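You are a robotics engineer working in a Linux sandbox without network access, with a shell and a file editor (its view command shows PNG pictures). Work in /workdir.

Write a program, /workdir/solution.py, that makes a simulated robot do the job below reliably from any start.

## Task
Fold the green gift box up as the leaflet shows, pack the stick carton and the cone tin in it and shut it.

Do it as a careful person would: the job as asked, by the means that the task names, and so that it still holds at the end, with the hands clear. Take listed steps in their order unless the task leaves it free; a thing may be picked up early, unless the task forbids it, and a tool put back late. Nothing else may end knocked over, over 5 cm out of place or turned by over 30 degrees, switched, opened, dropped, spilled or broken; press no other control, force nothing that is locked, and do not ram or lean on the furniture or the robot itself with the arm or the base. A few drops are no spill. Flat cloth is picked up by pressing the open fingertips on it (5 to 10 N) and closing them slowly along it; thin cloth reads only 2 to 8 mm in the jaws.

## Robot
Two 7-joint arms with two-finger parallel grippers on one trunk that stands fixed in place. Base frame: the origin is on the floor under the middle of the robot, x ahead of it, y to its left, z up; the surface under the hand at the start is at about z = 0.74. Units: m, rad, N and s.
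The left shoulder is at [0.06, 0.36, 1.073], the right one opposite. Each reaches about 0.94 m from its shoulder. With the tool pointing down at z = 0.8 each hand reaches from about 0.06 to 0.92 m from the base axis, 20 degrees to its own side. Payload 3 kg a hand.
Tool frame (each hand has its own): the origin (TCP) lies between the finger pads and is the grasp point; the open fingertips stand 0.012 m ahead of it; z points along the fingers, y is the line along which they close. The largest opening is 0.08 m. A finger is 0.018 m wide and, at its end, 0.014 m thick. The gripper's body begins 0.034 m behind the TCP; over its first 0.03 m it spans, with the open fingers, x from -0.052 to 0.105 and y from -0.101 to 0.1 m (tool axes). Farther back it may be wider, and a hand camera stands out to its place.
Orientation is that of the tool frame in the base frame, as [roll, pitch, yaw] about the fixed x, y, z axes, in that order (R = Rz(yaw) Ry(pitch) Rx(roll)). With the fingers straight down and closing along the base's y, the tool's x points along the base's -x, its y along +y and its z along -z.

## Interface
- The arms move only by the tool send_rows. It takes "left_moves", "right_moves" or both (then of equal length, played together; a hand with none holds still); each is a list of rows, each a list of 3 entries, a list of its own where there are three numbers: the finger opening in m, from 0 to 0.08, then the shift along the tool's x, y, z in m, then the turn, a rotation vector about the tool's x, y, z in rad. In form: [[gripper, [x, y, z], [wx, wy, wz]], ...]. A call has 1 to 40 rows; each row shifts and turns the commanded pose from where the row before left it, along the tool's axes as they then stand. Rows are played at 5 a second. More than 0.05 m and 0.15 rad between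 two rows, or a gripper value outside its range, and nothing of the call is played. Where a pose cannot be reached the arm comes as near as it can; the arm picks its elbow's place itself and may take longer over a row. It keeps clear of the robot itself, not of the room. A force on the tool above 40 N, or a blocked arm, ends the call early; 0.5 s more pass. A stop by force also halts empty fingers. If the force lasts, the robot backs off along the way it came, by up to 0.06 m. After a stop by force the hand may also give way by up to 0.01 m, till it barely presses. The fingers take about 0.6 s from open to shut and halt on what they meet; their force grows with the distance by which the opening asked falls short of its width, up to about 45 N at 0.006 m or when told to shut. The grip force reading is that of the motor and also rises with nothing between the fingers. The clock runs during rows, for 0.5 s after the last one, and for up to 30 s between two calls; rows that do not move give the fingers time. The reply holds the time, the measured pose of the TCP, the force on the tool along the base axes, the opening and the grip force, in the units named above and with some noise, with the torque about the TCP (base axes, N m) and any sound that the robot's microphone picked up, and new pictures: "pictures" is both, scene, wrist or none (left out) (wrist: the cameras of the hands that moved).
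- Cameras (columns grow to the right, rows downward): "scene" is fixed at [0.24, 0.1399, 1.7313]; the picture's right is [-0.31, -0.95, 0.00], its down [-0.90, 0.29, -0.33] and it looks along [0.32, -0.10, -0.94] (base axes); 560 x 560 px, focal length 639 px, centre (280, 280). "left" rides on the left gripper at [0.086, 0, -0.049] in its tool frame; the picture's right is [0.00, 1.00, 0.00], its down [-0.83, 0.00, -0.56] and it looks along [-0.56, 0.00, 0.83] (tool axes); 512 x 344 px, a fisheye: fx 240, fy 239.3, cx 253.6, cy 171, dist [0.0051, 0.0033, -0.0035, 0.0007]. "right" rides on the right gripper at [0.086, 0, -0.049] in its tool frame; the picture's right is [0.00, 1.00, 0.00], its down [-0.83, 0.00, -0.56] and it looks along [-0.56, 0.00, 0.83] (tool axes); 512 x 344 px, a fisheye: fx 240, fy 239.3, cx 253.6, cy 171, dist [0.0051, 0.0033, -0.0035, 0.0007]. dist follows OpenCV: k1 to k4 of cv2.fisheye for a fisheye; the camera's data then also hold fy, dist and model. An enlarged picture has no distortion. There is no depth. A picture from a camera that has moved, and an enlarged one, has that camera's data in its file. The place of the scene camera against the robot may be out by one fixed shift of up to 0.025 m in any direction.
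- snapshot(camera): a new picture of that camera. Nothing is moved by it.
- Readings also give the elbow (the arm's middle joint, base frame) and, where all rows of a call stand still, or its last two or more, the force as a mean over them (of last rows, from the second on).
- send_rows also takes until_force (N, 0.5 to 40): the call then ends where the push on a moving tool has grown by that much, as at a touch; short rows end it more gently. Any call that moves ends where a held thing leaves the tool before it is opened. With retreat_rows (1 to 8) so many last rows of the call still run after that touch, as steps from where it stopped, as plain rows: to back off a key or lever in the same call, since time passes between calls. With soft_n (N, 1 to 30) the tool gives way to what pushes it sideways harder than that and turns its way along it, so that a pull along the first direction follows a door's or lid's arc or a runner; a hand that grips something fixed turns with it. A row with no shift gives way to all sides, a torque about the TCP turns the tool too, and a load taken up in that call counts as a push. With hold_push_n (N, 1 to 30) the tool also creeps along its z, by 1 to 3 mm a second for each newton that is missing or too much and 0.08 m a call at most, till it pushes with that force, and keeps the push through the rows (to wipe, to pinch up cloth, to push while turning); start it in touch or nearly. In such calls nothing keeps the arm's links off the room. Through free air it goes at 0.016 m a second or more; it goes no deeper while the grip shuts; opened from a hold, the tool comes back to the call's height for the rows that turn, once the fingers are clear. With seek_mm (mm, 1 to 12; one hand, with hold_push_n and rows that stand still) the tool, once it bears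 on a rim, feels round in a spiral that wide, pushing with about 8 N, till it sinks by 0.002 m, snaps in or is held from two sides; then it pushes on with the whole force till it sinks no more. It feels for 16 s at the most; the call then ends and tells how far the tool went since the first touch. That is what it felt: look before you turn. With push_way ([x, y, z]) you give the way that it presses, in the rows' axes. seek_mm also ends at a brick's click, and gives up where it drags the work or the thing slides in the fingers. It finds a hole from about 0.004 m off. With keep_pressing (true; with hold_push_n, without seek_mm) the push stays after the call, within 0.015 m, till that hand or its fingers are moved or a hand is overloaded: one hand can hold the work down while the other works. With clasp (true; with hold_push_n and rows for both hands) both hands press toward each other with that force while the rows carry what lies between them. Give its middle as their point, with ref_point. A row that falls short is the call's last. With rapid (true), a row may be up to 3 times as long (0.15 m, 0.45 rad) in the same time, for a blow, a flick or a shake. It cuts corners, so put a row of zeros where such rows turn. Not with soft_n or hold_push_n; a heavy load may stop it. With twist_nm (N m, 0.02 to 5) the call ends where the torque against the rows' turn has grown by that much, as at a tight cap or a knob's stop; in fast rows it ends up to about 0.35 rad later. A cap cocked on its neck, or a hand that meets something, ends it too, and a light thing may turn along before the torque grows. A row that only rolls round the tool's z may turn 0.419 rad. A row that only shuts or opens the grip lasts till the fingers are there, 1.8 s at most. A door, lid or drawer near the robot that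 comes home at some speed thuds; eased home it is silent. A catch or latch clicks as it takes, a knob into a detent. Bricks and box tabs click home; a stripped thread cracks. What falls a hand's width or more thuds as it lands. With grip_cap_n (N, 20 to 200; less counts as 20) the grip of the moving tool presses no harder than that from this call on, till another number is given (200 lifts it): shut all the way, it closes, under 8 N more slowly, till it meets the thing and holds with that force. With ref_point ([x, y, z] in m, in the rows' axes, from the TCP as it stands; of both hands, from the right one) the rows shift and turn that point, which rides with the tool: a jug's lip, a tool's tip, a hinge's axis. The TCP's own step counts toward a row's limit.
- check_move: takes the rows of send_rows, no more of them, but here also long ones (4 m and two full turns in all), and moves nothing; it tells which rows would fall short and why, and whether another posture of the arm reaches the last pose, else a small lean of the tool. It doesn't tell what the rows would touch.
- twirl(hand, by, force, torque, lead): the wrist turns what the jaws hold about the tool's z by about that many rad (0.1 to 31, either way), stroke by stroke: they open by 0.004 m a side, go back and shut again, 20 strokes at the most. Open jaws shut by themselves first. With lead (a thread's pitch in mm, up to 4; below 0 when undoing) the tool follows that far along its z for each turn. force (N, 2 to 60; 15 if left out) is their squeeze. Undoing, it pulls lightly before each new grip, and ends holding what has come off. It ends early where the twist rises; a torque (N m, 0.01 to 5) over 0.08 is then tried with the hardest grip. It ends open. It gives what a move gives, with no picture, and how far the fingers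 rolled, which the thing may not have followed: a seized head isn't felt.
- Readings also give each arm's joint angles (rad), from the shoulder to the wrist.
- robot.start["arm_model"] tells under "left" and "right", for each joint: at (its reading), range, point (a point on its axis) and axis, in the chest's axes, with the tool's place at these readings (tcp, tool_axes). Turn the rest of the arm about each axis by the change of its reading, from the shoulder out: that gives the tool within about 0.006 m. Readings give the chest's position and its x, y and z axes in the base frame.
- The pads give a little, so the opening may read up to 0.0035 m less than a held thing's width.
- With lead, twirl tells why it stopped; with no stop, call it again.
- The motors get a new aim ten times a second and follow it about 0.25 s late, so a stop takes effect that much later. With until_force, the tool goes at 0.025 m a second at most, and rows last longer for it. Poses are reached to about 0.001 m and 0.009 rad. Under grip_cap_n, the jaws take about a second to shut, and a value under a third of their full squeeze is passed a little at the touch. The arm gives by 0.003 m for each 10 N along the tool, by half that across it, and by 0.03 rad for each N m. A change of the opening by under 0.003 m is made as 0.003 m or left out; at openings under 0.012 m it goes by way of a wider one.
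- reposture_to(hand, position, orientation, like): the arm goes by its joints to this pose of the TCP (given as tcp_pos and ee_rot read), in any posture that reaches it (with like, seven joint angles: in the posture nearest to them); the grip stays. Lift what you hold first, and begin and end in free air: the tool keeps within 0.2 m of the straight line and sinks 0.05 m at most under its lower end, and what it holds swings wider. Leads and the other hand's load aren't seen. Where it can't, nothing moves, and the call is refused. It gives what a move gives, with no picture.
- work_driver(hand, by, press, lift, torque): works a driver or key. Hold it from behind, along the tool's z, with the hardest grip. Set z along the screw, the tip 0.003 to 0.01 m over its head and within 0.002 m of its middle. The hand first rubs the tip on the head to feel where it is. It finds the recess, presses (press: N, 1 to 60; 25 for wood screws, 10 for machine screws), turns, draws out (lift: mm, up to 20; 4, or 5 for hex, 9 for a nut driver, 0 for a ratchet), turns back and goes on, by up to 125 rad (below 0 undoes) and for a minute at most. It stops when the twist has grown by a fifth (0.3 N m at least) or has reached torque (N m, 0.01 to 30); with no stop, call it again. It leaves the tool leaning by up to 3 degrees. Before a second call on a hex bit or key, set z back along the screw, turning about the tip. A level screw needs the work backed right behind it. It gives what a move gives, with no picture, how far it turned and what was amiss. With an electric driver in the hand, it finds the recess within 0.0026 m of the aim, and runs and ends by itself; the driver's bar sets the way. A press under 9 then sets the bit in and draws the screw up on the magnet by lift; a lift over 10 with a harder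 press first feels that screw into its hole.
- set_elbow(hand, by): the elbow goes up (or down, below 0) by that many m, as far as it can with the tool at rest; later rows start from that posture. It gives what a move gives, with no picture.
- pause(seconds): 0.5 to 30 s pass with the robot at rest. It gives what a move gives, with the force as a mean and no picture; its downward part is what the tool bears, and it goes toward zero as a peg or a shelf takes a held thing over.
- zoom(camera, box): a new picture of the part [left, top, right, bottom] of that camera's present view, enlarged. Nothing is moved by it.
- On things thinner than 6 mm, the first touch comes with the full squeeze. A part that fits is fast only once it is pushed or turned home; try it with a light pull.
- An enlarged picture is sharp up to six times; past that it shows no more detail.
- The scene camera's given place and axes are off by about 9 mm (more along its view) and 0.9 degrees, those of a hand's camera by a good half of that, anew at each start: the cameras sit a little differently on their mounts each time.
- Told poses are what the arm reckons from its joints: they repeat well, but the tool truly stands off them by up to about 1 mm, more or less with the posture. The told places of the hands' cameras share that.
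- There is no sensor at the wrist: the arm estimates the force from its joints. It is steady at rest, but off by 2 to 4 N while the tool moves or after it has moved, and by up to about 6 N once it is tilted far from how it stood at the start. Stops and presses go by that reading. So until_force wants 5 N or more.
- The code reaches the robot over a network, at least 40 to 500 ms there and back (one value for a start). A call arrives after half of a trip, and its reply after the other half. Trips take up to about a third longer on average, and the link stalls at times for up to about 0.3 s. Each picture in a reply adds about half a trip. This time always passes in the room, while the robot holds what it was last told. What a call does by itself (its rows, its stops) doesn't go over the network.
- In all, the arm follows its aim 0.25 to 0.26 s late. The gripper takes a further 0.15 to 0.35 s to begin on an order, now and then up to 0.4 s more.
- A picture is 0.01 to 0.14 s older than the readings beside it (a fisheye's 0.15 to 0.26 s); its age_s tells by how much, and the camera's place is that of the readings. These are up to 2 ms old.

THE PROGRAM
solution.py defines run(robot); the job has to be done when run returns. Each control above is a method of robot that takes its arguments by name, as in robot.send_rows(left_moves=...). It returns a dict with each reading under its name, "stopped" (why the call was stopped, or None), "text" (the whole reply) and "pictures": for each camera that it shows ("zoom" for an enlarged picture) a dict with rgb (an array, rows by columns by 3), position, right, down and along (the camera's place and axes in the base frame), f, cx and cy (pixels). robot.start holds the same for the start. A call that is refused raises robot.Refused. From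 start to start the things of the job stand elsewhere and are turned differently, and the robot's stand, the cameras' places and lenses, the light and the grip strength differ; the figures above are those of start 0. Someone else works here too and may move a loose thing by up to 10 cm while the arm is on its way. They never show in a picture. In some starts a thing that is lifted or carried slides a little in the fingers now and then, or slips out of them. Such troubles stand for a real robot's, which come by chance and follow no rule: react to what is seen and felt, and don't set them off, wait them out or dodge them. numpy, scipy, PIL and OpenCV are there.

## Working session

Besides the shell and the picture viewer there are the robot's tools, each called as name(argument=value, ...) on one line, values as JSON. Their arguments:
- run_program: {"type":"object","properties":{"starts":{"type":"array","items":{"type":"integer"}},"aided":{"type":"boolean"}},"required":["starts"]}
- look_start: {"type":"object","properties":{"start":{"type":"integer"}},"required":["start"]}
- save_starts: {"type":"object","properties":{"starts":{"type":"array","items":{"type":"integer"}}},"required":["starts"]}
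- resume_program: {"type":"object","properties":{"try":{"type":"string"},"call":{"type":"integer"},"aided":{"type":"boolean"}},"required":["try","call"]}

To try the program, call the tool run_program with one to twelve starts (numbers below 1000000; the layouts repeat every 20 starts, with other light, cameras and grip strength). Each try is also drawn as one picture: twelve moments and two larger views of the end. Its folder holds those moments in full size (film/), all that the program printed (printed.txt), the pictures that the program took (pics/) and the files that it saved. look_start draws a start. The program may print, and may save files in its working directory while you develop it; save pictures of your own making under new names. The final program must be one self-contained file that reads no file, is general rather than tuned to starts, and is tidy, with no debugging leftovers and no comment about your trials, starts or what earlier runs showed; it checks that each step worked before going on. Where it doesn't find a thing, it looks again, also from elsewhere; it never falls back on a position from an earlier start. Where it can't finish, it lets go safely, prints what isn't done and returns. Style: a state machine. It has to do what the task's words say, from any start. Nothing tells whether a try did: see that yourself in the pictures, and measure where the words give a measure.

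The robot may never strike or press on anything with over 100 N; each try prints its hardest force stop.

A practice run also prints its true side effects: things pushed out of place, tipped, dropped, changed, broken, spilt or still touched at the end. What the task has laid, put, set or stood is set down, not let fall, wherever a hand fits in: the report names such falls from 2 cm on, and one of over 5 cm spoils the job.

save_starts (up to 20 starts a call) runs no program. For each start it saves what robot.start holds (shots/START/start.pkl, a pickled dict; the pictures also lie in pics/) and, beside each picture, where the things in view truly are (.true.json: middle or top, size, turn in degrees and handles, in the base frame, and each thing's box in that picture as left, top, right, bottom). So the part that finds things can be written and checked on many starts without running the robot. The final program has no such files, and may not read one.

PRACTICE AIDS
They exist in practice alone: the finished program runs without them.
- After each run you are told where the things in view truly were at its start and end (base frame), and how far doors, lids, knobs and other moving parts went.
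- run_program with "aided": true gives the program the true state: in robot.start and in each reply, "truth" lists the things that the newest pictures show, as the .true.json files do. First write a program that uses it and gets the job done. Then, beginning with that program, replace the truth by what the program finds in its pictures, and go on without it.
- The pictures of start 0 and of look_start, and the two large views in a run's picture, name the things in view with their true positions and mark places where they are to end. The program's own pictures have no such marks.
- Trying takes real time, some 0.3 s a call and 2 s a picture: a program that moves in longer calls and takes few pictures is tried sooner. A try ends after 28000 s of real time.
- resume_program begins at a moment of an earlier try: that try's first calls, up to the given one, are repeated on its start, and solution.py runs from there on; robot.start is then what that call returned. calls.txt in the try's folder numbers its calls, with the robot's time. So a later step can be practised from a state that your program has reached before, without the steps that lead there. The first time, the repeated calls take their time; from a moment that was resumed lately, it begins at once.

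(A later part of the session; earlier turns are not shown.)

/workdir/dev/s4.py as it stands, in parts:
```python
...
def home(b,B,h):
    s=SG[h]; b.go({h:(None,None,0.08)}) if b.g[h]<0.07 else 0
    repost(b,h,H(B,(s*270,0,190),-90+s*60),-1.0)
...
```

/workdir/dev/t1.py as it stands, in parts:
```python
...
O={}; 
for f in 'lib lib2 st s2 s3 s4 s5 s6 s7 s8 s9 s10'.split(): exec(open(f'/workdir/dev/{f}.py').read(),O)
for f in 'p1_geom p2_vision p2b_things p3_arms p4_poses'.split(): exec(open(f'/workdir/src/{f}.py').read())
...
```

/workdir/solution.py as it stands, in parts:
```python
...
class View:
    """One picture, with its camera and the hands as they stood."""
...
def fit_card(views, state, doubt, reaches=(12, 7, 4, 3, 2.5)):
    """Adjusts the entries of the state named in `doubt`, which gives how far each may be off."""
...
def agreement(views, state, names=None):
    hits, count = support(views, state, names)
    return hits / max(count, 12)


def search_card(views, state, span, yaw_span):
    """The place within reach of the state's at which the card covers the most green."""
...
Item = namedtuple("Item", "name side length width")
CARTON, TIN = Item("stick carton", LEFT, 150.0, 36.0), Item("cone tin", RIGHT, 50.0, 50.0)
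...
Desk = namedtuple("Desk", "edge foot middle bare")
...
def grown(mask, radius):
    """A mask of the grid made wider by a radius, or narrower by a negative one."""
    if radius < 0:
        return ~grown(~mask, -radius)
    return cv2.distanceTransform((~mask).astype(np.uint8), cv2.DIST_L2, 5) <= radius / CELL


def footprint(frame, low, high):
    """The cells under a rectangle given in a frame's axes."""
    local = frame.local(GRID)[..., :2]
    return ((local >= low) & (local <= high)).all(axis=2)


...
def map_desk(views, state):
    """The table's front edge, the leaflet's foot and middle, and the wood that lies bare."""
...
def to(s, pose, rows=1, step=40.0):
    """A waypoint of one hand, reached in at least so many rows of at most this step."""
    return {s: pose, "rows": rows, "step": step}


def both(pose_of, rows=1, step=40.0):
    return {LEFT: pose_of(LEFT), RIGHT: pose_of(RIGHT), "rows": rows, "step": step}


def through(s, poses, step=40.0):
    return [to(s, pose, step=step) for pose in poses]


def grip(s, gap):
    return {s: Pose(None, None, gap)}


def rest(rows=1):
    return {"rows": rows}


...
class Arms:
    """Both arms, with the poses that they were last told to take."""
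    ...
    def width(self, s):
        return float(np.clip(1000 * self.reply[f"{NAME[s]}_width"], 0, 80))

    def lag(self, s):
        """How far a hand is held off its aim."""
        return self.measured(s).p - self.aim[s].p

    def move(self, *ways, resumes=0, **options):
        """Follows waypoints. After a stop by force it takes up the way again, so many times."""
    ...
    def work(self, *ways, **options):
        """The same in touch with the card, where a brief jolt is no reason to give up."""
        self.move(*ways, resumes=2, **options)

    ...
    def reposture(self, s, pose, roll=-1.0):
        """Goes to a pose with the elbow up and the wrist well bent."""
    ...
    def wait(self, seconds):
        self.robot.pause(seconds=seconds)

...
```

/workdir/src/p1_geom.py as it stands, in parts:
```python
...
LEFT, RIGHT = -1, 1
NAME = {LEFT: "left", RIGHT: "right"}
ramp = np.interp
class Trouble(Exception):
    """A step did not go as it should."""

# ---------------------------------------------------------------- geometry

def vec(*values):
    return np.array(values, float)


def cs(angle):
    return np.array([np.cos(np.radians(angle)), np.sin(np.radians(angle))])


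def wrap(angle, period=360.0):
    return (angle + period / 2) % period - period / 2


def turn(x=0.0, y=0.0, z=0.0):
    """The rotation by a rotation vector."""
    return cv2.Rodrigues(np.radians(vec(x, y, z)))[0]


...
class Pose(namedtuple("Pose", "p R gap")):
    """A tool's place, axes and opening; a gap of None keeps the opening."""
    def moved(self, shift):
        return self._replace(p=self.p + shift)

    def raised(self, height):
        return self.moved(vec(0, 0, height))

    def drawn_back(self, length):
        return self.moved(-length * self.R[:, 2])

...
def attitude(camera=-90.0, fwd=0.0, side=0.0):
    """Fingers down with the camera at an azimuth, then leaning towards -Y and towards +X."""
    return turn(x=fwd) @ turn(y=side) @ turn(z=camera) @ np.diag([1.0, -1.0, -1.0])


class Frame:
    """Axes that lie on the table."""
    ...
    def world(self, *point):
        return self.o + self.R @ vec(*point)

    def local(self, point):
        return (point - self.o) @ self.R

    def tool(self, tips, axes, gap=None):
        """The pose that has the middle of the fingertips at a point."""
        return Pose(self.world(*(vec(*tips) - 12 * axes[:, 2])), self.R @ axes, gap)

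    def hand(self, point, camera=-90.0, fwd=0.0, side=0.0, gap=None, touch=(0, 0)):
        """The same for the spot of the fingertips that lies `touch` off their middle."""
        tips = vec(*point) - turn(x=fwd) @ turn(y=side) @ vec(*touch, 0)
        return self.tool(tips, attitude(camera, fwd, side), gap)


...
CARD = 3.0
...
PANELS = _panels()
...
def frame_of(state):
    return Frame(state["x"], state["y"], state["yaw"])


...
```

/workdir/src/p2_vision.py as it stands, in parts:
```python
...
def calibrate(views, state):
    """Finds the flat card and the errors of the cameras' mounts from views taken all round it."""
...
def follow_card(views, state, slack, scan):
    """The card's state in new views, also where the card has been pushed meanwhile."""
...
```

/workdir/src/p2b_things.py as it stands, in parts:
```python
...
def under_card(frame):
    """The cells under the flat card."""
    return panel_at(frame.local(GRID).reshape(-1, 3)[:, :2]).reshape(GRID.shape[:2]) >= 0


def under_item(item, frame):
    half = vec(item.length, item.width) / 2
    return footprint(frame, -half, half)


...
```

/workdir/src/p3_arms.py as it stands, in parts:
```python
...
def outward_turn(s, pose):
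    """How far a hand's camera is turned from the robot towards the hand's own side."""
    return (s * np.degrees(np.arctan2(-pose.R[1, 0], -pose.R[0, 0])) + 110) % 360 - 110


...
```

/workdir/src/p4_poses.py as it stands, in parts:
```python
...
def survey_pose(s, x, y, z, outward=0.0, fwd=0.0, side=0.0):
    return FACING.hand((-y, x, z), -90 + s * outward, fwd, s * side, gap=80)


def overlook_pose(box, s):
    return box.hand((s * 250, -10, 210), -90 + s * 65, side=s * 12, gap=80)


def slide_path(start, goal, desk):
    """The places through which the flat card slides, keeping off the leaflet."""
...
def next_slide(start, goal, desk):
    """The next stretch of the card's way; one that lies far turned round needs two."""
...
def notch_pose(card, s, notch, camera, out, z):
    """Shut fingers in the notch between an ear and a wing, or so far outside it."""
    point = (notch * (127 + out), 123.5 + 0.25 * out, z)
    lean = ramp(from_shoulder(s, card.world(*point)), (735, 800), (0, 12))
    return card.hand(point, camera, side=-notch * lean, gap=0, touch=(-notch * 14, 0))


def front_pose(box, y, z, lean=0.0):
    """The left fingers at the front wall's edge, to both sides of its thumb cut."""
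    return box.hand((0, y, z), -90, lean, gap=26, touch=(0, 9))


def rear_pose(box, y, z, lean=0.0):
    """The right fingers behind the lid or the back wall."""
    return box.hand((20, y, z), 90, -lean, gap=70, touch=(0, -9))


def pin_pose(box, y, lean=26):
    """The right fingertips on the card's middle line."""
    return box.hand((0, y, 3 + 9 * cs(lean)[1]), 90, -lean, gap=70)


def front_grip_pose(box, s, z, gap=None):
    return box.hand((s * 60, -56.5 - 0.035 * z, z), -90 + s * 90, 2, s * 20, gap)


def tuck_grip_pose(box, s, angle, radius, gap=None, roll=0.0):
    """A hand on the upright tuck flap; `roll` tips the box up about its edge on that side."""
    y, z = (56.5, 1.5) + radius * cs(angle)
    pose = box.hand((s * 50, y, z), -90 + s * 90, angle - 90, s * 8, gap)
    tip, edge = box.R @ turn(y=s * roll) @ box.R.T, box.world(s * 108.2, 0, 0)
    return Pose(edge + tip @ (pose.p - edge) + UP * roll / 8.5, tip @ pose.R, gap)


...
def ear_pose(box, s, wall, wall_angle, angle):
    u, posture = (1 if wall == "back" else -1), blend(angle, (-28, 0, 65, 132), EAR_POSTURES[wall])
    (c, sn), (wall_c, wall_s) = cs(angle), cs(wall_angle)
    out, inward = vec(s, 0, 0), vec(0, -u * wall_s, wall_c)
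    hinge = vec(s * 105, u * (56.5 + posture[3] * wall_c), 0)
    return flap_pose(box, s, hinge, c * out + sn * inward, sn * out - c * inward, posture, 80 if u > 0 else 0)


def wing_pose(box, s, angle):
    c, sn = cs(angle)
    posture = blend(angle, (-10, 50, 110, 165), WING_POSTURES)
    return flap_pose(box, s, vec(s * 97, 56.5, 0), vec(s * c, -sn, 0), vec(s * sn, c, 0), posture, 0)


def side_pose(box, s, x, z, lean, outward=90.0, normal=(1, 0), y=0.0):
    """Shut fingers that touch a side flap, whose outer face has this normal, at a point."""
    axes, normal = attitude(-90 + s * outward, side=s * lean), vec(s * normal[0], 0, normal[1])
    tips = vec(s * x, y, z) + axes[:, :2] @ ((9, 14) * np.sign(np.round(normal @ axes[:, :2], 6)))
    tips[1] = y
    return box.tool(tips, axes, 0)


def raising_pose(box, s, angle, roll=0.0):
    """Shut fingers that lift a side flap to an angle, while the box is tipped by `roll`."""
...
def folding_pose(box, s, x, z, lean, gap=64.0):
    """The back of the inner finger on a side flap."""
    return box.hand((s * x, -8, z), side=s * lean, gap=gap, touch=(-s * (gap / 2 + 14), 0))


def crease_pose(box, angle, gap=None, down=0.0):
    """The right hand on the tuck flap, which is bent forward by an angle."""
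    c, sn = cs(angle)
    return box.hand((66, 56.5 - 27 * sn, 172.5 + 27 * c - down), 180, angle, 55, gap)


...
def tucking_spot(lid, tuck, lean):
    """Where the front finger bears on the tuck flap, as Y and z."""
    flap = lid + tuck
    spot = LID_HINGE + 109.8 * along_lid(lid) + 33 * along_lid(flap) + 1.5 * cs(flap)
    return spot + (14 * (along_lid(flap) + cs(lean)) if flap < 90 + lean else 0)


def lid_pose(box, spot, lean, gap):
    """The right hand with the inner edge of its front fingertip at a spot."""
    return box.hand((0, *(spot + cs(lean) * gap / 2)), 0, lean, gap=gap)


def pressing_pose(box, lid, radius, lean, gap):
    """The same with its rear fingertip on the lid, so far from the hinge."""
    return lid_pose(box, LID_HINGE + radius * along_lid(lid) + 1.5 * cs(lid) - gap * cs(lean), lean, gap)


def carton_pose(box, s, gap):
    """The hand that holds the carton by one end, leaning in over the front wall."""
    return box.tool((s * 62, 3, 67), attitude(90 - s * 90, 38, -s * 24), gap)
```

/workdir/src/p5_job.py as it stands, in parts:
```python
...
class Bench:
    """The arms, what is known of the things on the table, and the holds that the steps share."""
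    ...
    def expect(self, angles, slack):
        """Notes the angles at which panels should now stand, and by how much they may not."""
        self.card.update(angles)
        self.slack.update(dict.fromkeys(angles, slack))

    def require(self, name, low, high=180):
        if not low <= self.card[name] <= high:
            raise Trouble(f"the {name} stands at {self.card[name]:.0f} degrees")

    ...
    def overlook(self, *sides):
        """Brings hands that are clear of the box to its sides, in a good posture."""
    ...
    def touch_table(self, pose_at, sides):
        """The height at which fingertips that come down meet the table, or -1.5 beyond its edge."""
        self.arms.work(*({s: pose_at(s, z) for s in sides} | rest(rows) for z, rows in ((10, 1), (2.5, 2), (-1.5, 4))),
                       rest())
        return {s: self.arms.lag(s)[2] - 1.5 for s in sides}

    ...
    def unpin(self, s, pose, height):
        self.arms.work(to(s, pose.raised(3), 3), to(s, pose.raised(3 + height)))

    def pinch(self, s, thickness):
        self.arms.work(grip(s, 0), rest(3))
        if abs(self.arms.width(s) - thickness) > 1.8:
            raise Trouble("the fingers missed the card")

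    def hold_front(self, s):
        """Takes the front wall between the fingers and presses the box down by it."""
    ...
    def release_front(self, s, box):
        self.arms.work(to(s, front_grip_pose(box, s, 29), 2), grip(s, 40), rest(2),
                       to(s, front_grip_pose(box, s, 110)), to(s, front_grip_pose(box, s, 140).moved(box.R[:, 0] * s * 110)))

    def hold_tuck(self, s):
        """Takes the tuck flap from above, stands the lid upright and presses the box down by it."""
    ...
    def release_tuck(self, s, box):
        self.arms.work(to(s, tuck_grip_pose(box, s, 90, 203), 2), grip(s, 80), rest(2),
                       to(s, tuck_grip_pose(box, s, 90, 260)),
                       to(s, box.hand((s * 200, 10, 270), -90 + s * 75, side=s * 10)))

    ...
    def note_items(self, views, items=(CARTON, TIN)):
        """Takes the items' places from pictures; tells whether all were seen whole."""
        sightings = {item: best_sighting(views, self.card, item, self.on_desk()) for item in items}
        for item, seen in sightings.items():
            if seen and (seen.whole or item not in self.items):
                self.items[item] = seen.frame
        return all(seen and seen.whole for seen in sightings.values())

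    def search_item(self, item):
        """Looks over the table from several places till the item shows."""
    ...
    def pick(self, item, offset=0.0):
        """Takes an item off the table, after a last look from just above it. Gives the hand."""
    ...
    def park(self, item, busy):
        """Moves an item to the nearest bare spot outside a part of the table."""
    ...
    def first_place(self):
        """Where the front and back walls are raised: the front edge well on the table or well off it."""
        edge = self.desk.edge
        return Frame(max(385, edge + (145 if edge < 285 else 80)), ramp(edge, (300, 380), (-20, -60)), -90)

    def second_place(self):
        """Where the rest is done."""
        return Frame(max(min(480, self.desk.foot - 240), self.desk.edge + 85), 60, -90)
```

```bash
cd /workdir; cat > src/p6_steps.py <<'E'
# ---------------------------------------------------------------- the steps

def front_edge_arc(box, hinge, table):
    """Poses in which the left fingers bear on the front wall's edge while it swings up."""
    def pose(angle, squeeze, depth=0.0, lean=0.0):
        c, sn = cs(angle)
        edge = vec(hinge, table + 1.5) + (60.2 - squeeze) * vec(-c, sn) - 1.5 * vec(sn, c)
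        return front_pose(box, *(edge + depth * cs(min(lean, 90 - angle))[::-1] * (1, -1)), lean)
    return pose


class Job(Bench):
    """Each state begins and ends with the hands free, checks its result and names the next state."""

    def survey(self):
        """Finds the card, the items and the table, and measures how the hands' cameras sit."""
        arms = self.arms
        arms.move(both(lambda s: survey_pose(s, 400, -s * 210, 290, fwd=-15)))
        views = arms.views(*NAME)
        card = search_card(views, {"x": 520, "y": 0, "yaw": 0}, 350, 180)
        card = fit_card(views, card, {"x": 30, "y": 30, "yaw": 10})
        x, y, _ = frame_of(card).world(0, 60, 0).clip((420, -150, 0), (580, 80, 0))
        for ahead, apart, outward, fwd, side in ((30, 190, 165, 12, 8), (0, 170, 90, 0, -10), (-50, 170, 0, -10, 5)):
            arms.move(both(lambda s: survey_pose(s, x + ahead, y - s * apart, 190, outward, fwd, side)))
            views += arms.views(*NAME)
        self.card = calibrate(views, card)
        if min(agreement([view], fit_card([view], self.card, {"x": 3, "y": 3, "yaw": 1}, (5, 3))) for view in views) < 0.6:
            self.card = {}
            raise Trouble("the flat card was not seen clearly")
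        self.desk = map_desk(views, self.card)
        self.note_items(views)
        return "clear"

    def needed_room(self):
        """The part of the table that the card and the fingers will still sweep."""
        first, second = self.first_place(), self.second_place()
        busy = footprint(second, (-370, -70), (370, 70)) | footprint(second, (-250, -200), (250, 100))
        for t in np.linspace(0, 1, 5):
            busy |= footprint(Frame(*(first.o + t * (second.o - first.o))[:2], -90), (-245, -125), (245, 70))
        if "front" not in self.card:
            path, sense = next_slide(self.box, first, self.desk)
            if sense < 0:
                path += next_slide(path[-1], first, self.desk)[0]
            for frame in path[::3] + [first]:
                busy |= grown(under_card(frame) | footprint(frame, (-195, 110), (195, 145)), 12)
        return busy

    def clear_room(self):
        """Puts aside the items that lie in the way; tells whether there were any."""
        for item in (CARTON, TIN):
            if item not in self.items:
                self.search_item(item)
        busy = self.needed_room()
        in_way = [item for item, frame in self.items.items() if (busy & under_item(item, frame)).any()]
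        for item in in_way:
            self.park(item, busy)
        return bool(in_way)

    def clear(self):
        self.clear_room()
        return "align"

    def align(self):
        """Slides the flat card, by the notches beside its wings, to where both hands can work on it."""
        arms, goal = self.arms, self.first_place()
        path, sense = next_slide(self.box, goal, self.desk)
        swing = wrap(path[-1].yaw - path[0].yaw)

        def strain(s, camera):
            turned = outward_turn(s, path[0].hand((0, 0, 0), camera))
            return max(abs(turned - 65), abs(turned + s * swing - 65))

        camera = {s: min((-90, 90), key=lambda c: strain(s, c)) for s in NAME}

        def notch(frame, out, z):
            return lambda s: notch_pose(frame, s, sense * s, camera[s], out, z[s] if isinstance(z, dict) else z)

        arms.move(both(notch(path[0], 33, 150)), both(notch(path[0], 33, 90)))
        self.note_items(self.look(*NAME))
        box = self.box
        if np.linalg.norm(box.o - path[0].o) > 15 or abs(wrap(box.yaw - path[0].yaw)) > 5:
            arms.move(both(notch(path[0], 33, 190)))
            return "clear"
        path = slide_path(box, path[-1], self.desk)
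        arms.move(both(notch(box, 33, 12)))
        table = self.touch_table(lambda s, z: notch(box, 33, z)(s), NAME)
        z = {s: table[s] + 0.7 if table[s] > -1.0 else 1.2 for s in NAME}
        arms.work(both(notch(box, 33, z)), both(notch(box, 0, z), step=8),
                  *(both(notch(frame, 0, z), step=11) for frame in path[1:]), rest(),
                  both(notch(path[-1], 13, 2.5), 2), both(notch(path[-1], 30, 130)))
        self.card.update(x=path[-1].o[0], y=path[-1].o[1], yaw=path[-1].yaw)
        self.note_items(self.look(*NAME))
        self.overlook(*NAME)
        off = abs(goal.local(self.box.o))
        return "crease" if off[0] < 15 and off[1] < 10 and abs(wrap(self.box.yaw - goal.yaw)) < 4 else "clear"

    def feel_front_edge(self, table):
        """Pushes the left fingers against the front wall's edge; gives how far back it truly lies."""
        arms, box = self.arms, self.box
        arms.work(to(LEFT, front_pose(box, -120.7, table + 0.4)))
        for push in (3, 6):
            arms.work(to(LEFT, front_pose(box, push - 116.7, table), step=1.2), rest())
            resisted = -arms.lag(LEFT) @ box.R[:, 1]
            if resisted > 1.5:
                return push - resisted
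        raise Trouble("the front edge was not felt")

    def reach_front(self, y, lean):
        """Pins the card with the right hand and brings the left one to the table before it."""
        arms, box = self.arms, self.box
        arms.move({RIGHT: box.hand((110, y, 150), 10, gap=70), LEFT: front_pose(box, -140, 130)},
                  {RIGHT: pin_pose(box, y, lean).raised(65), LEFT: front_pose(box, -140, 80)})
        self.look(*NAME)
        if np.linalg.norm(self.box.o - box.o) > 15:
            self.overlook(*NAME)
            raise Displaced
        self.pin(RIGHT, pin_pose(self.box, y, lean), 11, -4)
        self.expect({"back": self.card.get("back", 0) + self.card.pop("pitch", 0)}, 3)
        self.slack.pop("pitch", None)
        arms.move(to(LEFT, front_pose(self.box, -135, 50)))
        self.look(*NAME)
        box = self.box
        arms.move(to(LEFT, front_pose(box, -123, 14)))
        return self.touch_table(lambda s, z: front_pose(box, -122, z), [LEFT])[LEFT] - 0.1

    def crease(self):
        """Creases the back hinge by tipping the base up, so that the lid's end will stand off the table."""
        arms = self.arms
        table = self.reach_front(70, 25)
        box, hinge = self.box, vec(56.5 + self.feel_front_edge(table), table + 1.5)

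        def pose(angle, squeeze):
            wall = cs(angle + ramp(angle, (0, 22, 30), (0, 9, 10)))
            edge = hinge + (113 * cs(angle) + (60.2 - squeeze) * wall) * (-1, 1) - 1.5 * wall[::-1]
            return front_pose(box, *edge, ramp(angle, (12, 45), (0, 20)))

        angles = (0, 0.3, 0.8, 1.5, 2.5, 4, 6, 8, 10, 12.5, 15, 17.5, 20, 22.5, 25, 28, 31, 34, 37, 40, 44, 48, 52)
        arms.work(*through(LEFT, (pose(a, ramp(a, (0, 8), (3, 4.3))) for a in angles)), rest(6),
                  *through(LEFT, (pose(44, 2), pose(36, 0), pose(28, -6), front_pose(box, -135, 90, 10))))
        self.unpin(RIGHT, pin_pose(box, 70, 25), 60)
        self.expect({"pitch": 16}, 3)
        self.expect({"back": 0, "front": 0}, 2)
        self.look(*NAME, scan={"pitch": (0, 30)})
        self.require("pitch", 9)
        return "front"

    def front(self):
        """Raises the front wall, in two pushes, and overbends it till it stays upright."""
        arms = self.arms
        table = self.reach_front(14, 26)
        box, hinge = self.box, -56.5
        if self.card["front"] < 8:
            hinge += self.feel_front_edge(table)
            arc = front_edge_arc(box, hinge, table)
            angles = (0, 1, 2.5, 4.5, 7, 10, 13, 16, 20, 24, 28, 32, 36, 39)
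            arms.work(*through(LEFT, (arc(a, ramp(a, (0, 15), (3.5, 5)), 0, ramp(a, (7, 39), (0, 12))) for a in angles)),
                      rest(5), *through(LEFT, (arc(30, 3, 0, 9), arc(18, 0, 0, 4), arc(12, -4, 0, 4))))
        arms.work(to(LEFT, front_pose(box, -130, 20, 4)))
        self.unpin(RIGHT, pin_pose(box, 14), 12)
        self.pin(RIGHT, pin_pose(box, 32), 8, -1.5)
        arc = front_edge_arc(box, hinge, table)

        def pose(a):
            return arc(a, ramp(a, (11, 20, 45, 70), (1.5, 3, 3, 0)), ramp(a, (35, 70), (8, 12)),
                       ramp(a, (12, 50, 90), (0, 24, 32)))

        angles = (13, 16, 20, 25, 30, 36, 43, 51, 60, 70, 81, 92, 103, 113, 122, 129, 134, 137, 140, 143, 146, 149, 151)
        arms.work(*through(LEFT, (front_pose(box, -122, table + 4, 2), arc(11, -3, 8), arc(11, 0, 8))),
                  to(LEFT, pose(11), 2), *through(LEFT, map(pose, angles)))
        arms.wait(25)
        arms.work(*through(LEFT, map(pose, (140, 125, 110, 95, 80, 70))),
                  *through(LEFT, (front_pose(box, -95, 55, 22), front_pose(box, -110, 130, 10))))
        self.expect({"front": 87, "left front ear": -12, "right front ear": -12}, 5)
        self.look(*NAME, scan={"front": (0, 100)})
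        self.unpin(RIGHT, pin_pose(box, 32), 110)
        self.expect({"pitch": self.card["back"], "back": 0}, 3)
        self.require("front", 75)
        return "back"

    def back(self):
        """Raises the back wall by the lid's end and overbends it till it stays upright."""
        arms, box = self.arms, self.box

        def pin_at():
            return self.box.hand((-203, 0, 3), 180, gap=72)

        arms.move({RIGHT: rear_pose(box, 200, 240 if self.card["back"] > 30 else 170), LEFT: pin_at().raised(150)})
        arms.reposture(LEFT, pin_at().raised(130))
        arms.move({RIGHT: rear_pose(box, 286, 110), LEFT: pin_at().raised(70)})
        self.look(*NAME)
        if np.linalg.norm(self.box.o - box.o) > 15:
            raise Displaced
        pinned = pin_at()
        arms.move(to(LEFT, pinned.raised(45)))
        self.pin(LEFT, pinned, 8, 1.5)
        self.expect({"back": self.card["back"] + self.card.pop("pitch", 0)}, 3)
        self.slack.pop("pitch", None)
        self.look(*NAME)
        box = self.box

        def behind(angle, radius, lean):
            lid = cs(angle + ramp(radius, (61, 130, 200), (0, 6, 9.5)))
            spot = (56.5, 1.5) + min(radius, 61.2) * cs(angle) + max(radius - 61.2, 0) * lid + 1.5 * lid[::-1] * (1, -1)
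            return rear_pose(box, *spot, lean)

        def at_end(angle):
            lean, flap = ramp(angle, (16, 24, 50, 70), (0, 8, 28, 42)), angle + ramp(angle, (18, 45), (0, 9))
            end = (56.5, 1.5) + 61.2 * cs(angle) + 163.9 * cs(flap) + 1.5 * cs(flap)[::-1] * (1, -1)
            return rear_pose(box, *(end - ramp(angle, (25, 55), (24, 15)) * cs(min(lean, 90 - flap))[::-1]), lean)

        arms.move(to(RIGHT, rear_pose(box, 286, 70)), to(RIGHT, rear_pose(box, 284, 40)))
        arms.work(to(RIGHT, at_end(16), 3), *through(RIGHT, map(at_end, range(19, 65, 3))),
                  *through(RIGHT, (behind(a, 210, ramp(a, (64, 72), (38, 42))) for a in range(68, 105, 4))),
                  *through(RIGHT, (behind(104 + (210 - r) / 40, r, 42) for r in range(195, 40, -15))), rest(),
                  *through(RIGHT, (behind(a, 48, ramp(a, (114, 134), (40, 36)))
                                   for a in (114, 121, 128, 134, 139, 142, 145, 148, 151, 154, 156))))
        arms.wait(15)
        arms.work(*through(RIGHT, (behind(140, 48, 36), behind(120, 48, 38), behind(100, 48, 43),
                                   rear_pose(box, 110, 50, 45), rear_pose(box, 170, 60, 30))))
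        self.unpin(LEFT, pinned, 90)
        arms.move({RIGHT: box.hand((210, 190, 130), 45, -10, 10, 80), LEFT: overlook_pose(box, LEFT)},
                  to(RIGHT, box.hand((260, 110, 150), 0, -6, 15)))
        self.overlook(*NAME)
        self.expect({"back": 85, "lid": 0, "left back ear": -8, "right back ear": -8}, 4)
        self.look(*NAME, scan={"back": (10, 100)})
        self.require("back", 70, 100)
        return "shift"

    def shift(self):
        """Draws the box to where the hands can reach its sides."""
        self.note_items(self.look(*NAME))
        if self.clear_room():
            self.look(*NAME)
        start, goal = self.hold_front(LEFT), self.second_place()
        self.arms.work(to(LEFT, front_grip_pose(start, LEFT, 29.5), 2),
                       {LEFT: front_grip_pose(goal, LEFT, 29.5), RIGHT: overlook_pose(goal, RIGHT), "step": 12}, rest())
        self.card.update(x=goal.o[0], y=goal.o[1], yaw=goal.yaw)
        self.arms.work(to(LEFT, front_grip_pose(goal, LEFT, 25), 3), rest())
        self.push_ears(RIGHT, goal)
        return "left ears"

    def push_ears(self, s, held):
        """Folds both ears on one side in while the other hand holds the box, then lets go."""
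        arms = self.arms
        self.look(s)
        for wall in ("back", "front"):
            name, box, angle = f"{NAME[s]} {wall} ear", self.box, min(self.card[wall] + 2, 90)
            if self.card[name] > 62:
                continue

            def pose(a):
                return ear_pose(box, s, wall, angle, a)

            if wall == "back":
                arms.move(to(s, box.hand((s * 260, 110, 130), -90 + s * 90, -6, s * 20, 80)))
            arms.move(*through(s, (pose(-25).drawn_back(110), pose(-20).drawn_back(30), pose(-18))))
            arms.work(*through(s, map(pose, (-5, 3, 10, 18, 28, 40, 53, 67, 82, 96, 110, 121, 129, 134))), rest(14),
                      *through(s, map(pose, (115, 95, 75, 55, 40))), to(s, pose(40).drawn_back(100)))
            self.expect({name: 74}, 5)
        self.overlook(s)
        self.release_front(-s, held)
        self.overlook(-s)
        self.look(*NAME, scan={f"{NAME[s]} {wall} ear": (-15, 100) for wall in ("back", "front")})
        for wall in ("back", "front"):
            self.require(f"{NAME[s]} {wall} ear", 55)

    def left_ears(self):
        self.push_ears(LEFT, self.hold_front(RIGHT))
        return "left side"

    def side(self, s):
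        """Raises a side flap, folds it in over the ears and presses it till its tabs click home."""
        arms, name = self.arms, NAME[s]
        held = self.hold_tuck(-s)
        self.look(s)
        box = self.box

        def holder(radius, roll=0.0):
            return {-s: tuck_grip_pose(held, -s, 90, radius, 0, roll)}

        def astride(x, z, gap):
            return box.hand((s * x, -8, z), gap=gap)

        arms.move(to(s, side_pose(box, s, 260, 100, 20)))
        arms.work(to(s, side_pose(box, s, 250, 30, 30)) | holder(203, 8.5), to(s, side_pose(box, s, 230, 18, 30), 2),
                  to(s, raising_pose(box, s, 0, 8.5), 3), rest(3),
                  *(to(s, raising_pose(box, s, 24 * t, 8.5 * (1 - t))) | holder(203, 8.5 * (1 - t))
                    for t in np.linspace(0.1, 1, 10)), holder(199.5) | rest(2), rest(),
                  *through(s, (raising_pose(box, s, a) for a in (27, 30, 34, 39, 44, 50, 56, 61, 66, 71, 76, 81, 86, 89))),
                  rest(3), *through(s, (folding_pose(box, s, *FOLD_OVER[0], gap) for gap in range(8, 65, 8))), rest(4))
        arms.work(*through(s, (folding_pose(box, s, *spot) for spot in FOLD_OVER[1:]), step=6), rest(2))
        arms.work(to(s, astride(100, 24, 35)), rest(2), to(s, astride(101, 24, 20)), rest(3),
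                  to(s, astride(103, 24, 0)), rest(4))
        doubled = 6.5 < arms.width(s) < 12
        if doubled:
            arms.work(to(s, astride(104, 24, 13)), rest(4), to(s, astride(104, 14, 13), 6), rest(2),
                      to(s, astride(104, 10, 13), 4), rest(3))
        clicked = "click" in arms.heard
        arms.work(to(s, astride(104, 20, 50)), rest(3), to(s, astride(104, 130, 50)))
        self.overlook(s)
        self.release_tuck(-s, held)
        self.overlook(-s)
        self.expect({f"{name} outer": 89.5, f"{name} top": 88.5, f"{name} inner": 91, f"{name} front ear": 89.5,
                     f"{name} back ear": 89.5, "front": 89, "back": 89.5, "lid": 0}, 1.0)
        self.look(*NAME)
        if not (doubled and clicked):
            raise Trouble(f"the {name} side did not lock")

    def left_side(self):
        self.side(LEFT)
        return "right side"

    def right_side(self):
        self.side(RIGHT)
        return "pack tin"

    def pack_tin(self):
        arms = self.arms
        s = self.pick(TIN)
        box = self.box
        spot = box.hand((s * 40, -20, 14.5), side=-s * 7, gap=0)
        arms.move(to(s, arms.aim[s].raised(100)), to(s, box.hand((s * 270, -40, 120))), to(s, box.hand((s * 40, -40, 115))),
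                  to(s, spot.raised(80)), to(s, spot.raised(15)), to(s, spot, 4), rest())
        self.put(60, spot.raised(115))
        self.overlook(s)
        self.look(*NAME)
        return "pack carton"

    def pack_carton(self):
        arms = self.arms
        s = self.pick(CARTON, 60)
        box = self.box
        spot = carton_pose(box, s, 0)
        above = spot.moved(box.R @ (0, -20, 110))
        arms.move(to(s, arms.aim[s].raised(140)), to(s, box.tool((s * 200, -60, 200), attitude(90 - s * 90, 10))),
                  to(s, above), to(s, spot.raised(30)), to(s, spot, 6), rest())
        self.put(44, above)
        self.overlook(s)
        self.look(*NAME)
        return "right wing"

    def wing(self, s):
        """Overbends a wing of the lid, so that it will pass inside the side wall."""
        arms, name = self.arms, f"{NAME[s]} wing"
        held = self.hold_tuck(-s)
        self.look(s)
        box = self.box

        def pose(a):
            return wing_pose(box, s, a)

        arms.move(to(s, box.hand((s * 260, 60, 190), -90 + s * 70, gap=0)),
                  *through(s, (pose(-35).drawn_back(90), pose(-30).drawn_back(30), pose(-25))))
        arms.work(*through(s, map(pose, (-5, 3, 10, 18, 28, 40, 53, 67, 82, 96, 110, 121, 130, 137, 144, 151, 158, 165))))
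        arms.wait(6)
        arms.work(*through(s, map(pose, (145, 125, 105, 85, 65, 45))), to(s, pose(45).drawn_back(100)))
        self.overlook(s)
        self.release_tuck(-s, held)
        self.overlook(-s)
        self.expect({name: 96}, 4)
        self.look(*NAME, scan={name: (0, 120)})
        self.require(name, 86)

    def right_wing(self):
        self.wing(RIGHT)
        return "left wing"

    def left_wing(self):
        self.wing(LEFT)
        return "tuck"

    def tuck(self):
        """Creases the tuck flap while the left hand holds the side wall."""
        arms, box = self.arms, self.box
        wall = box.hand((-105.2, -28, 46), fwd=25)
        clear = wall.raised(20).drawn_back(90)
        arms.move({LEFT: box.hand((-200, -90, 170), -100, 15, gap=50), RIGHT: box.hand((220, 30, 270), 0, 0, 20, 60)},
                  to(LEFT, clear), to(LEFT, wall.drawn_back(35)), to(LEFT, wall, step=20))
        self.pinch(LEFT, 9.5)
        arms.work(to(LEFT, wall.raised(-2), 2), rest())
        arms.move(*through(RIGHT, (box.hand((200, 56, 280), 180, 0, 35), crease_pose(box, 0).drawn_back(70))),
                  to(RIGHT, crease_pose(box, 0), step=25))
        self.pinch(RIGHT, CARD)
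        arms.work(to(RIGHT, crease_pose(box, 0, down=2), 2),
                  *through(RIGHT, (crease_pose(box, a, down=2) for a in (3, 7, 12, 18, 24, 31, 38, 45, 51, 57, 63, 68, 73, 78))))
        arms.wait(4)
        arms.work(*through(RIGHT, (crease_pose(box, a, down=ramp(a, (52, 78), (0, 2))) for a in (72, 65, 58, 52, 46))),
                  rest(2), grip(RIGHT, 40), rest(2), to(RIGHT, crease_pose(box, 46).drawn_back(70)))
        arms.work(to(LEFT, wall, 2), grip(LEFT, 50), rest(2), to(LEFT, wall.drawn_back(35)), to(LEFT, clear))
        self.overlook(*NAME)
        self.expect({"tuck": 43}, 4)
        self.look(*NAME, scan={"tuck": (0, 80)})
        self.require("tuck", 28)
        return "shut"

    def shut(self):
        """Bends the tuck flap under with one finger, leads it in behind the front wall and presses the lid home."""
        arms, box = self.arms, self.box

        def tucking(lid, tuck, lean=0.0, gap=60.0):
            return lid_pose(box, tucking_spot(lid, tuck, lean), lean, gap)

        arms.move(*through(RIGHT, (box.hand((200, 10, 260), -10, gap=60), tucking(0, 42).raised(50), tucking(0, 42).raised(5))))
        bends = ((0, 42), (0, 52), (0, 62), (1, 72), (4, 82), (8, 92), (13, 100), (19, 108), (25, 114), (31, 118))
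        gap, radius = 36.6, 76.8
        arms.work(*through(RIGHT, (tucking(*bend) for bend in bends), step=6), rest(2),
                  *through(RIGHT, (tucking(31, 118, gap=g) for g in (52, 45, gap))), rest(4),
                  *through(RIGHT, (tucking(a, 118, a - 31, gap) for a in (35, 40, 45, 50, 54, 58, 61, 64, 66)), step=6), rest(3))
        arms.work(*through(RIGHT, (pressing_pose(box, max(66.5, 66 + i), radius, 30 - 5 * i, gap + 4 * i) for i in range(7))),
                  rest(2), *through(RIGHT, (pressing_pose(box, a, radius, 0, gap + 24) for a in (74, 77, 80, 83, 86, 88, 90, 91, 92))))
        arms.wait(3)
        arms.work(*through(RIGHT, (pressing_pose(box, a, radius, 0, gap + 24) for a in (88, 84, 80, 70))),
                  to(RIGHT, pressing_pose(box, 70, radius, 0, gap + 24).raised(120)))
        self.overlook(RIGHT)
        self.expect({"lid": 90, "tuck": 90}, 1.5)
        self.look(*NAME, scan={"lid": (30, 92)})
        self.require("lid", 86)
        return "done"


def run(robot):
    job, state = Job(robot), "survey"
    while state != "done":
        state = getattr(job, state.replace(" ", "_"))()
E
python3 - <<'E'
p=open('/workdir/src/p1_geom.py').read()
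p=p.replace('''

# ---------------------------------------------------------------- geometry''','''

class Displaced(Trouble):
    """The box no longer stands where a step needs it."""


# ---------------------------------------------------------------- geometry''')
open('/workdir/src/p1_geom.py','w').write(p)
E
cat > dev/tail.py <<'E'

# ======== development harness
import pickle, traceback, time as _time, builtins
np.set_printoptions(precision=1,suppress=True,linewidth=200)
_log=open('log.txt','w',buffering=1)
def print(*a): _log.write(' '.join(str(x) for x in a)+'\n')
_N={'front wall':'front','back wall':'back','lid':'lid','tuck flap':'tuck'}
for _s in ('left','right'):
    _N.update({f'{_s} front ear':f'{_s} front ear',f'{_s} back ear':f'{_s} back ear',f'{_s} lid wing':f'{_s} wing',f'{_s} outer wall':f'{_s} outer',f'{_s} wall top':f'{_s} top',f'{_s} inner wall':f'{_s} inner'})
_short=lambda k:k if ' ' not in k else ''.join(w[0] for w in k.split())
class Spy:
    def __init__(s,r): s.r=r; s.start=r.start; s.Refused=r.Refused; s.T={}; s.n=CALL0; s.t=r.start.get('time',0)
    def __getattr__(s,k):
        f=getattr(s.r,k)
        def g(**a):
            r=f(**a); s.n+=1; s.t=r.get('time',s.t)
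            for t in r.get('truth') or []: s.T[t['name'].replace('green gift box ','')]=t
            ex=' | '.join(l for l in r['text'].split('\n') if l and not l.startswith(('time:','left_','right_','chest','left joints allow','right joints allow','stops so far')) and 'picture' not in l[:12])
            if ex and k!='snapshot': print(f'  NOTE #{s.n} {s.t:.0f}s',k,ex[:260])
            return r
        return g
def true_card(T):
    P={'front wall':(0,-56.5),'left outer wall':(-108.2,0),'right outer wall':(108.2,0),'green gift box':(0,0),'back wall':(0,56.5)}
    st={_N[k]:t['now'] for k,t in T.items() if k in _N and 'now' in t}
    if 'green gift box' not in T: return st
    b=T['green gift box']; pitch=b.get('tilt',0) if b.get('tilt',0)>3 else 0
    if pitch: st['pitch']=min(pitch+.5,st.get('back',pitch)); st['back']=st.get('back',pitch)-st['pitch']
    a=[(v[0],56.5-(56.5-v[1])*cs(pitch)[0]) for k,v in P.items() if k in T]; c=[(T[k].get('pivot') or T[k]['centre'])[:2] for k in P if k in T]
    a=np.array(a); c=np.array(c)*1000
    A=a-a.mean(0); C=c-c.mean(0); th=np.degrees(np.arctan2((A[:,0]*C[:,1]-A[:,1]*C[:,0]).sum(),(A*C).sum())) if len(a)>2 else b['yaw']
    o=c.mean(0)-turn(z=th)[:2,:2]@a.mean(0); st.update(x=o[0],y=o[1],yaw=th); return st
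_look=Bench.look
def look(self,*sides,scan=None):
    spy=self.arms.robot; spy.T={}; views=self.arms.views(*sides); tr=true_card(spy.T); prior=dict(self.card); err=None; t0=_time.process_time()
    try: est=follow_card(views,dict(self.card),self.slack,scan or {})
    except Trouble as e: est=None; err=e
    pickle.dump(dict(pics=[(v.raw,v.side,{s:tuple(h) for s,h in v.hands.items()}) for v in views],prior=prior,slack=dict(self.slack),scan=scan,truth=tr,state=self.state,T=spy.T),open(f'look{spy.n:03d}.pkl','wb'))
    o=f'  look #{spy.n} {spy.t:.0f}s '
    if est:
        o+=f"ag {agreement(views,est):.2f} at {vec(est['x'],est['y'],est['yaw'])} cpu {_time.process_time()-t0:.1f} "
        if 'x' in tr: o+=f"err {frame_of(tr).local(frame_of(est).o)[:2]} {wrap(est['yaw']-tr['yaw']):.1f} "
    else: o+='LOST '
    o+=' '.join(f"{_short(k)}={tr.get(k,np.nan):.0f}/{(est or {}).get(k,0):.0f}" for k in ['pitch',*PANELS] if (k in (scan or {}) or abs(tr.get(k,(est or {}).get(k,0))-(est or prior).get(k,0))>3))
    print(o)
    if TRUST and 'x' in tr: self.card={**(est or prior),**{k:v for k,v in tr.items() if k in ('x','y','yaw') or k in self.card}}
    elif err: raise err
    else: self.card=est
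    return views
Bench.look=look
_vi=View.__init__
def _vinit(self,picture,side,hands): _vi(self,picture,side,hands); self.raw=dict(picture)
View.__init__=_vinit
_mv=Arms.move
def _move(self,*w,**k):
    try: _mv(self,*w,**k)
    finally:
        import sys; f=sys._getframe(1); f=f.f_back if f.f_code.co_name=='work' else f
        _mlog.write(f"#{self.robot.n} {self.robot.t:.0f}s {f.f_code.co_name}:{f.f_lineno} "+' '.join(f"{NAME[s][0]} {self.aim[s].p.round()} e{self.lag(s)} F{vec(*self.reply[NAME[s]+'_force']).round()} w{self.width(s):.1f} j{vec(*self.reply[NAME[s]+'_joint angles'])}" for s in NAME)+'\n')
Arms.move=_move; _mlog=open('moves.txt','w',buffering=1)
_ji=Job.__init__
def _jinit(self,robot):
    _ji(self,Spy(robot)); self.state='survey'
    if RESUME:
        d=pickle.loads(RESUME); self.card,self.slack,self.packed=d['card'],d['slack'],[Item(*i) for i in d['packed']]; self.desk=Desk(*d['desk'][:4],np.unpackbits(d['desk'][4])[:334*534].reshape(334,534)>0)
        self.items={(CARTON if k=='stick carton' else TIN):Frame(*v) for k,v in d['items'].items()}; self.arms.aim={s:Pose(*p) for s,p in d['aim'].items()}; self.state=d['state']
Job.__init__=_jinit
def checkpoint(job,state):
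    spy=job.arms.robot; job.state=state; print(f'== {state} #{spy.n} {spy.t:.0f}s')
    if job.desk:
        if state=='clear': print('  desk',vec(*job.desk[:4]),'card',vec(*(job.card[k] for k in ('x','y','yaw'))),{k.name:(v.o[:2].round(),round(v.yaw)) for k,v in job.items.items()},*[vec(*(job.card.get((s,i),0) for i in range(6))) for s in NAME])
        pickle.dump(dict(card=job.card,slack=job.slack,packed=[tuple(i) for i in job.packed],desk=(*job.desk[:4],np.packbits(job.desk.bare)),items={k.name:(*v.o[:2],v.yaw) for k,v in job.items.items()},aim={s:tuple(p) for s,p in job.arms.aim.items()},state=state),open(f'ck{spy.n:03d}.pkl','wb'))
def run(robot):
    job=Job(robot); state=job.state
    try:
        for _ in range(30):
            checkpoint(job,state)
            if state in ('done',STOP): break
            state=getattr(job,state.replace(' ','_'))()
    except Exception:
        print(traceback.format_exc()[-900:]); spy=job.arms.robot; spy.T={}; spy.snapshot(camera='scene'); spy.snapshot(camera='left'); spy.snapshot(camera='right')
        print({k:round(v,1) for k,v in true_card(spy.T).items() if abs(v)>1.5})
E
cat > dev/build.py <<'E'
import sys,glob,os
# usage: build.py [final] [trust] [stop=state] [ck=run/call]
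a=dict((x.split('=')+[''])[:2] for x in sys.argv[1:])
src=''.join(open(f).read().rstrip('\n')+'\n\n\n' for f in sorted(glob.glob('/workdir/src/p*.py'),key=lambda f:f.replace('_','0'))).rstrip('\n')+'\n'
if 'final' not in a:
    res=b''; c0=0
    if 'ck' in a:
        r,c=a['ck'].split('/'); c0=int(c); d=glob.glob(f'/workdir/runs/{r}*')[0]; res=open(f'{d}/ck{c0:03d}.pkl','rb').read(); print(os.path.basename(d),c0)
    src+=f"\nTRUST={'trust' in a}; STOP={a.get('stop','')!r}; CALL0={c0}; RESUME={res!r}\n"+open('/workdir/dev/tail.py').read()
    if 'extra' in a: src+=open('/workdir/dev/'+a['extra']).read()
open('/workdir/solution.py','w').write(src); compile(src,'s','exec')
E
cat > dev/lg.sh <<'E'
#!/bin/bash
cd /workdir; for d in $(ls -d runs/* | sort | tail -${1:-1}); do echo "### $d"; cut -c1-${2:-230} $d/log.txt; done
E
chmod +x dev/lg.sh; python3 dev/build.py trust; python3 -m pyflakes solution.py 2>/dev/null | head
```

```text
(no output)
```

run_program(starts=[4], aided=true)

```text
start 4: the program ran to its end; ended at 94 s after 51 calls; force stops 0; side effects: none; picture: runs/081_start4/film.png
truly, at the start (base frame, m): green gift box middle [0.448, -0.044, 0.741], turned -95.0 degrees; stick carton middle [0.468, 0.299, 0.749], turned -74.0 degrees; green gift box inside top [0.452, -0.044, 0.743], turned -95.0 degrees; cone tin middle [0.533, -0.411, 0.749], turned -62.0 degrees; green gift box left back ear middle [0.545, 0.078, 0.741], turned to 0.0 degrees (shut 90.0, open 0.0); green gift box left lid wing middle [0.631, 0.061, 0.741], turned to 0.0 degrees (shut 90.0, open 0.0); green gift box left wall top middle [0.463, 0.128, 0.741], turned to 0.0 degrees (shut 90.0, open 0.0); green gift box left inner wall middle [0.465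, 0.161, 0.741], turned to 0.0 degrees (shut 90.0, open 0.0); green gift box left outer wall middle [0.46, 0.094, 0.741], turned to 0.0 degrees (shut 90.0, open 0.0); green gift box right back ear middle [0.523, -0.181, 0.742], turned to -0.0 degrees (shut 90.0, open 0.0); green gift box back wall middle [0.535, -0.051, 0.741], turned to 0.0 degrees (shut 90.0, open 0.0); green gift box lid middle [0.62, -0.058, 0.742], turned to -0.0 degrees (shut 90.0, open 0.0); green gift box right inner wall middle [0.431, -0.249, 0.741], turned to 0.0 degrees (shut 90.0, open 0.0); green gift box right wall top middle [0.434, -0.216, 0.741], turned to 0.0 degrees (shut 90.0, open 0.0); green gift box right outer wall middle [0.437, -0.183, 0.741], turned to -0.0 degrees (shut 90.0, open 0.0); green gift box right lid wing middle [0.611, -0.177, 0.742], turned to 0.0 degrees (shut 90.0, open 0.0)
truly, at the end (base frame, m): green gift box middle [0.393, -0.025, 0.759], turned -90.0 degrees; stick carton middle [0.378, 0.402, 0.749], turned -90.0 degrees; green gift box inside top [0.398, -0.025, 0.759], turned -90.0 degrees; cone tin middle [0.533, -0.411, 0.749], turned -62.0 degrees; green gift box front wall middle [0.311, -0.025, 0.786], turned to 1.1 degrees (shut 90.0, open 0.0); green gift box right outer wall middle [0.393, -0.164, 0.76], turned to 1.1 degrees (shut 90.0, open 0.0); green gift box right front ear middle [0.312, -0.154, 0.786], turned to 0.0 degrees (shut 90.0, open 0.0); green gift box right wall top middle [0.393, -0.198, 0.76], turned to -0.0 degrees (shut 90.0, open 0.0); green gift box right back ear middle [0.476, -0.155, 0.742], turned to 0.1 degrees (shut 90.0, open 0.0); green gift box right inner wall middle [0.393, -0.231, 0.761], turned to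 -0.0 degrees (shut 90.0, open 0.0); green gift box left front ear middle [0.312, 0.105, 0.786], turned to 0.1 degrees (shut 90.0, open 0.0); green gift box back wall middle [0.478, -0.025, 0.742], turned to 17.7 degrees (shut 90.0, open 0.0); green gift box right lid wing middle [0.563, -0.145, 0.742], turned to 0.1 degrees (shut 90.0, open 0.0); green gift box lid middle [0.563, -0.025, 0.742], turned to 0.2 degrees (shut 90.0, open 0.0); green gift box left outer wall middle [0.394, 0.114, 0.76], turned to 1.1 degrees (shut 90.0, open 0.0); green gift box left wall top middle [0.394, 0.148, 0.76], turned to 0.0 degrees (shut 90.0, open 0.0)
truly, parts that move: green gift box left back ear turns from 90 (shut) to 0 (open) degrees: 0 at the start, 0 to 0.1 on the way, 0.1 at the end; green gift box left lid wing turns from 90 (shut) to 0 (open) degrees: 0 at the start, 0 to 0 on the way, 0 at the end; green gift box left wall top turns from 90 (shut) to 0 (open) degrees: 0 at the start, 0 to 0 on the way, 0 at the end; green gift box left inner wall turns from 90 (shut) to 0 (open) degrees: 0 at the start, 0 to 0 on the way, 0 at the end; green gift box left outer wall turns from 90 (shut) to 0 (open) degrees: 0 at the start, 0 to 2.8 on the way, 1.1 at the end; green gift box right back ear turns from 90 (shut) to 0 (open) degrees: -0 at the start, -0 to 0.1 on the way, 0.1 at the end; green gift box back wall turns from 90 (shut) to 0 (open) degrees: 0 at the start, 0 to 17.7 on the way, 17.7 at the end; green gift box lid turns from 90 (shut) to 0 (open) degrees: -0 at the start, -0 to 0.3 on the way, 0.2 at the end
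```

```bash
cd /workdir; dev/lg.sh
```

```text
### runs/081_start4
== survey #0 0s
== clear #12 19s
  desk [ 246. -687.  738.  -78.] card [448.  -44.2 -94.8] {'stick carton': (array([466., 300.]), -74), 'cone tin': (array([ 530., -414.]), 53)} [-1.9  0.9  2.5 -0.3 -0.1 -0.2] [-3.8 -0.4  0.6  0.3  0.   0.4]
== align #22 44s
  look #25 47s ag 0.73 at [449.8 -44.3 -94.9] cpu 0.2 err [0.1 1.4] -0.4 
  look #30 56s ag 0.85 at [393.  -24.8 -90.2] cpu 0.2 err [0.5 0.9] -0.2 
== crease #32 62s
  look #35 66s ag 0.72 at [392.  -26.2 -90.3] cpu 0.2 err [ 2.  -0.2] -0.3 
  look #39 71s ag 0.60 at [393.4 -21.7 -90. ] cpu 0.1 err [-2.5  1.6] -0.0 
  look #47 86s LOST pitch=18/0
== front #47 86s
  NOTE #48 94s send_rows left hand out of reach, approached as far as the arm can: row 14 (row 14: the arm would meet the other arm; short by 0.004 m and 0.0 rad)
Traceback (most recent call last):
  File "solution.py", line 1658, in run
    state=getattr(job,state.replace(' ','_'))()
  File "solution.py", line 1304, in front
    table = self.reach_front(14, 26)
  File "solution.py", line 1265, in reach_front
    arms.move({RIGHT: box.hand((110, y, 150), 10, gap=70), LEFT: front_pose(box, -140, 130)},
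    ~~~~~~~~~^^^^^^^^^^^^^^^^^^^^^^^^^^^^^^^^^^^^^^^^^^^^^^^^^^^^^^^^^^^^^^^^^^^^^^^^^^^^^^^^
  File "solution.py", line 1635, in _move
    try: _mv(self,*w,**k)
         ~~~^^^^^^^^^^^^^
  File "solution.py", line 694, in move
    raise Trouble("a pose was out of reach")
<run_path>.Trouble: a pose was out of reach

{'pitch': 17.7, 'x': np.float64(390.6), 'y': np.float64(-24.8), 'yaw': np.float64(-90.2)}
```

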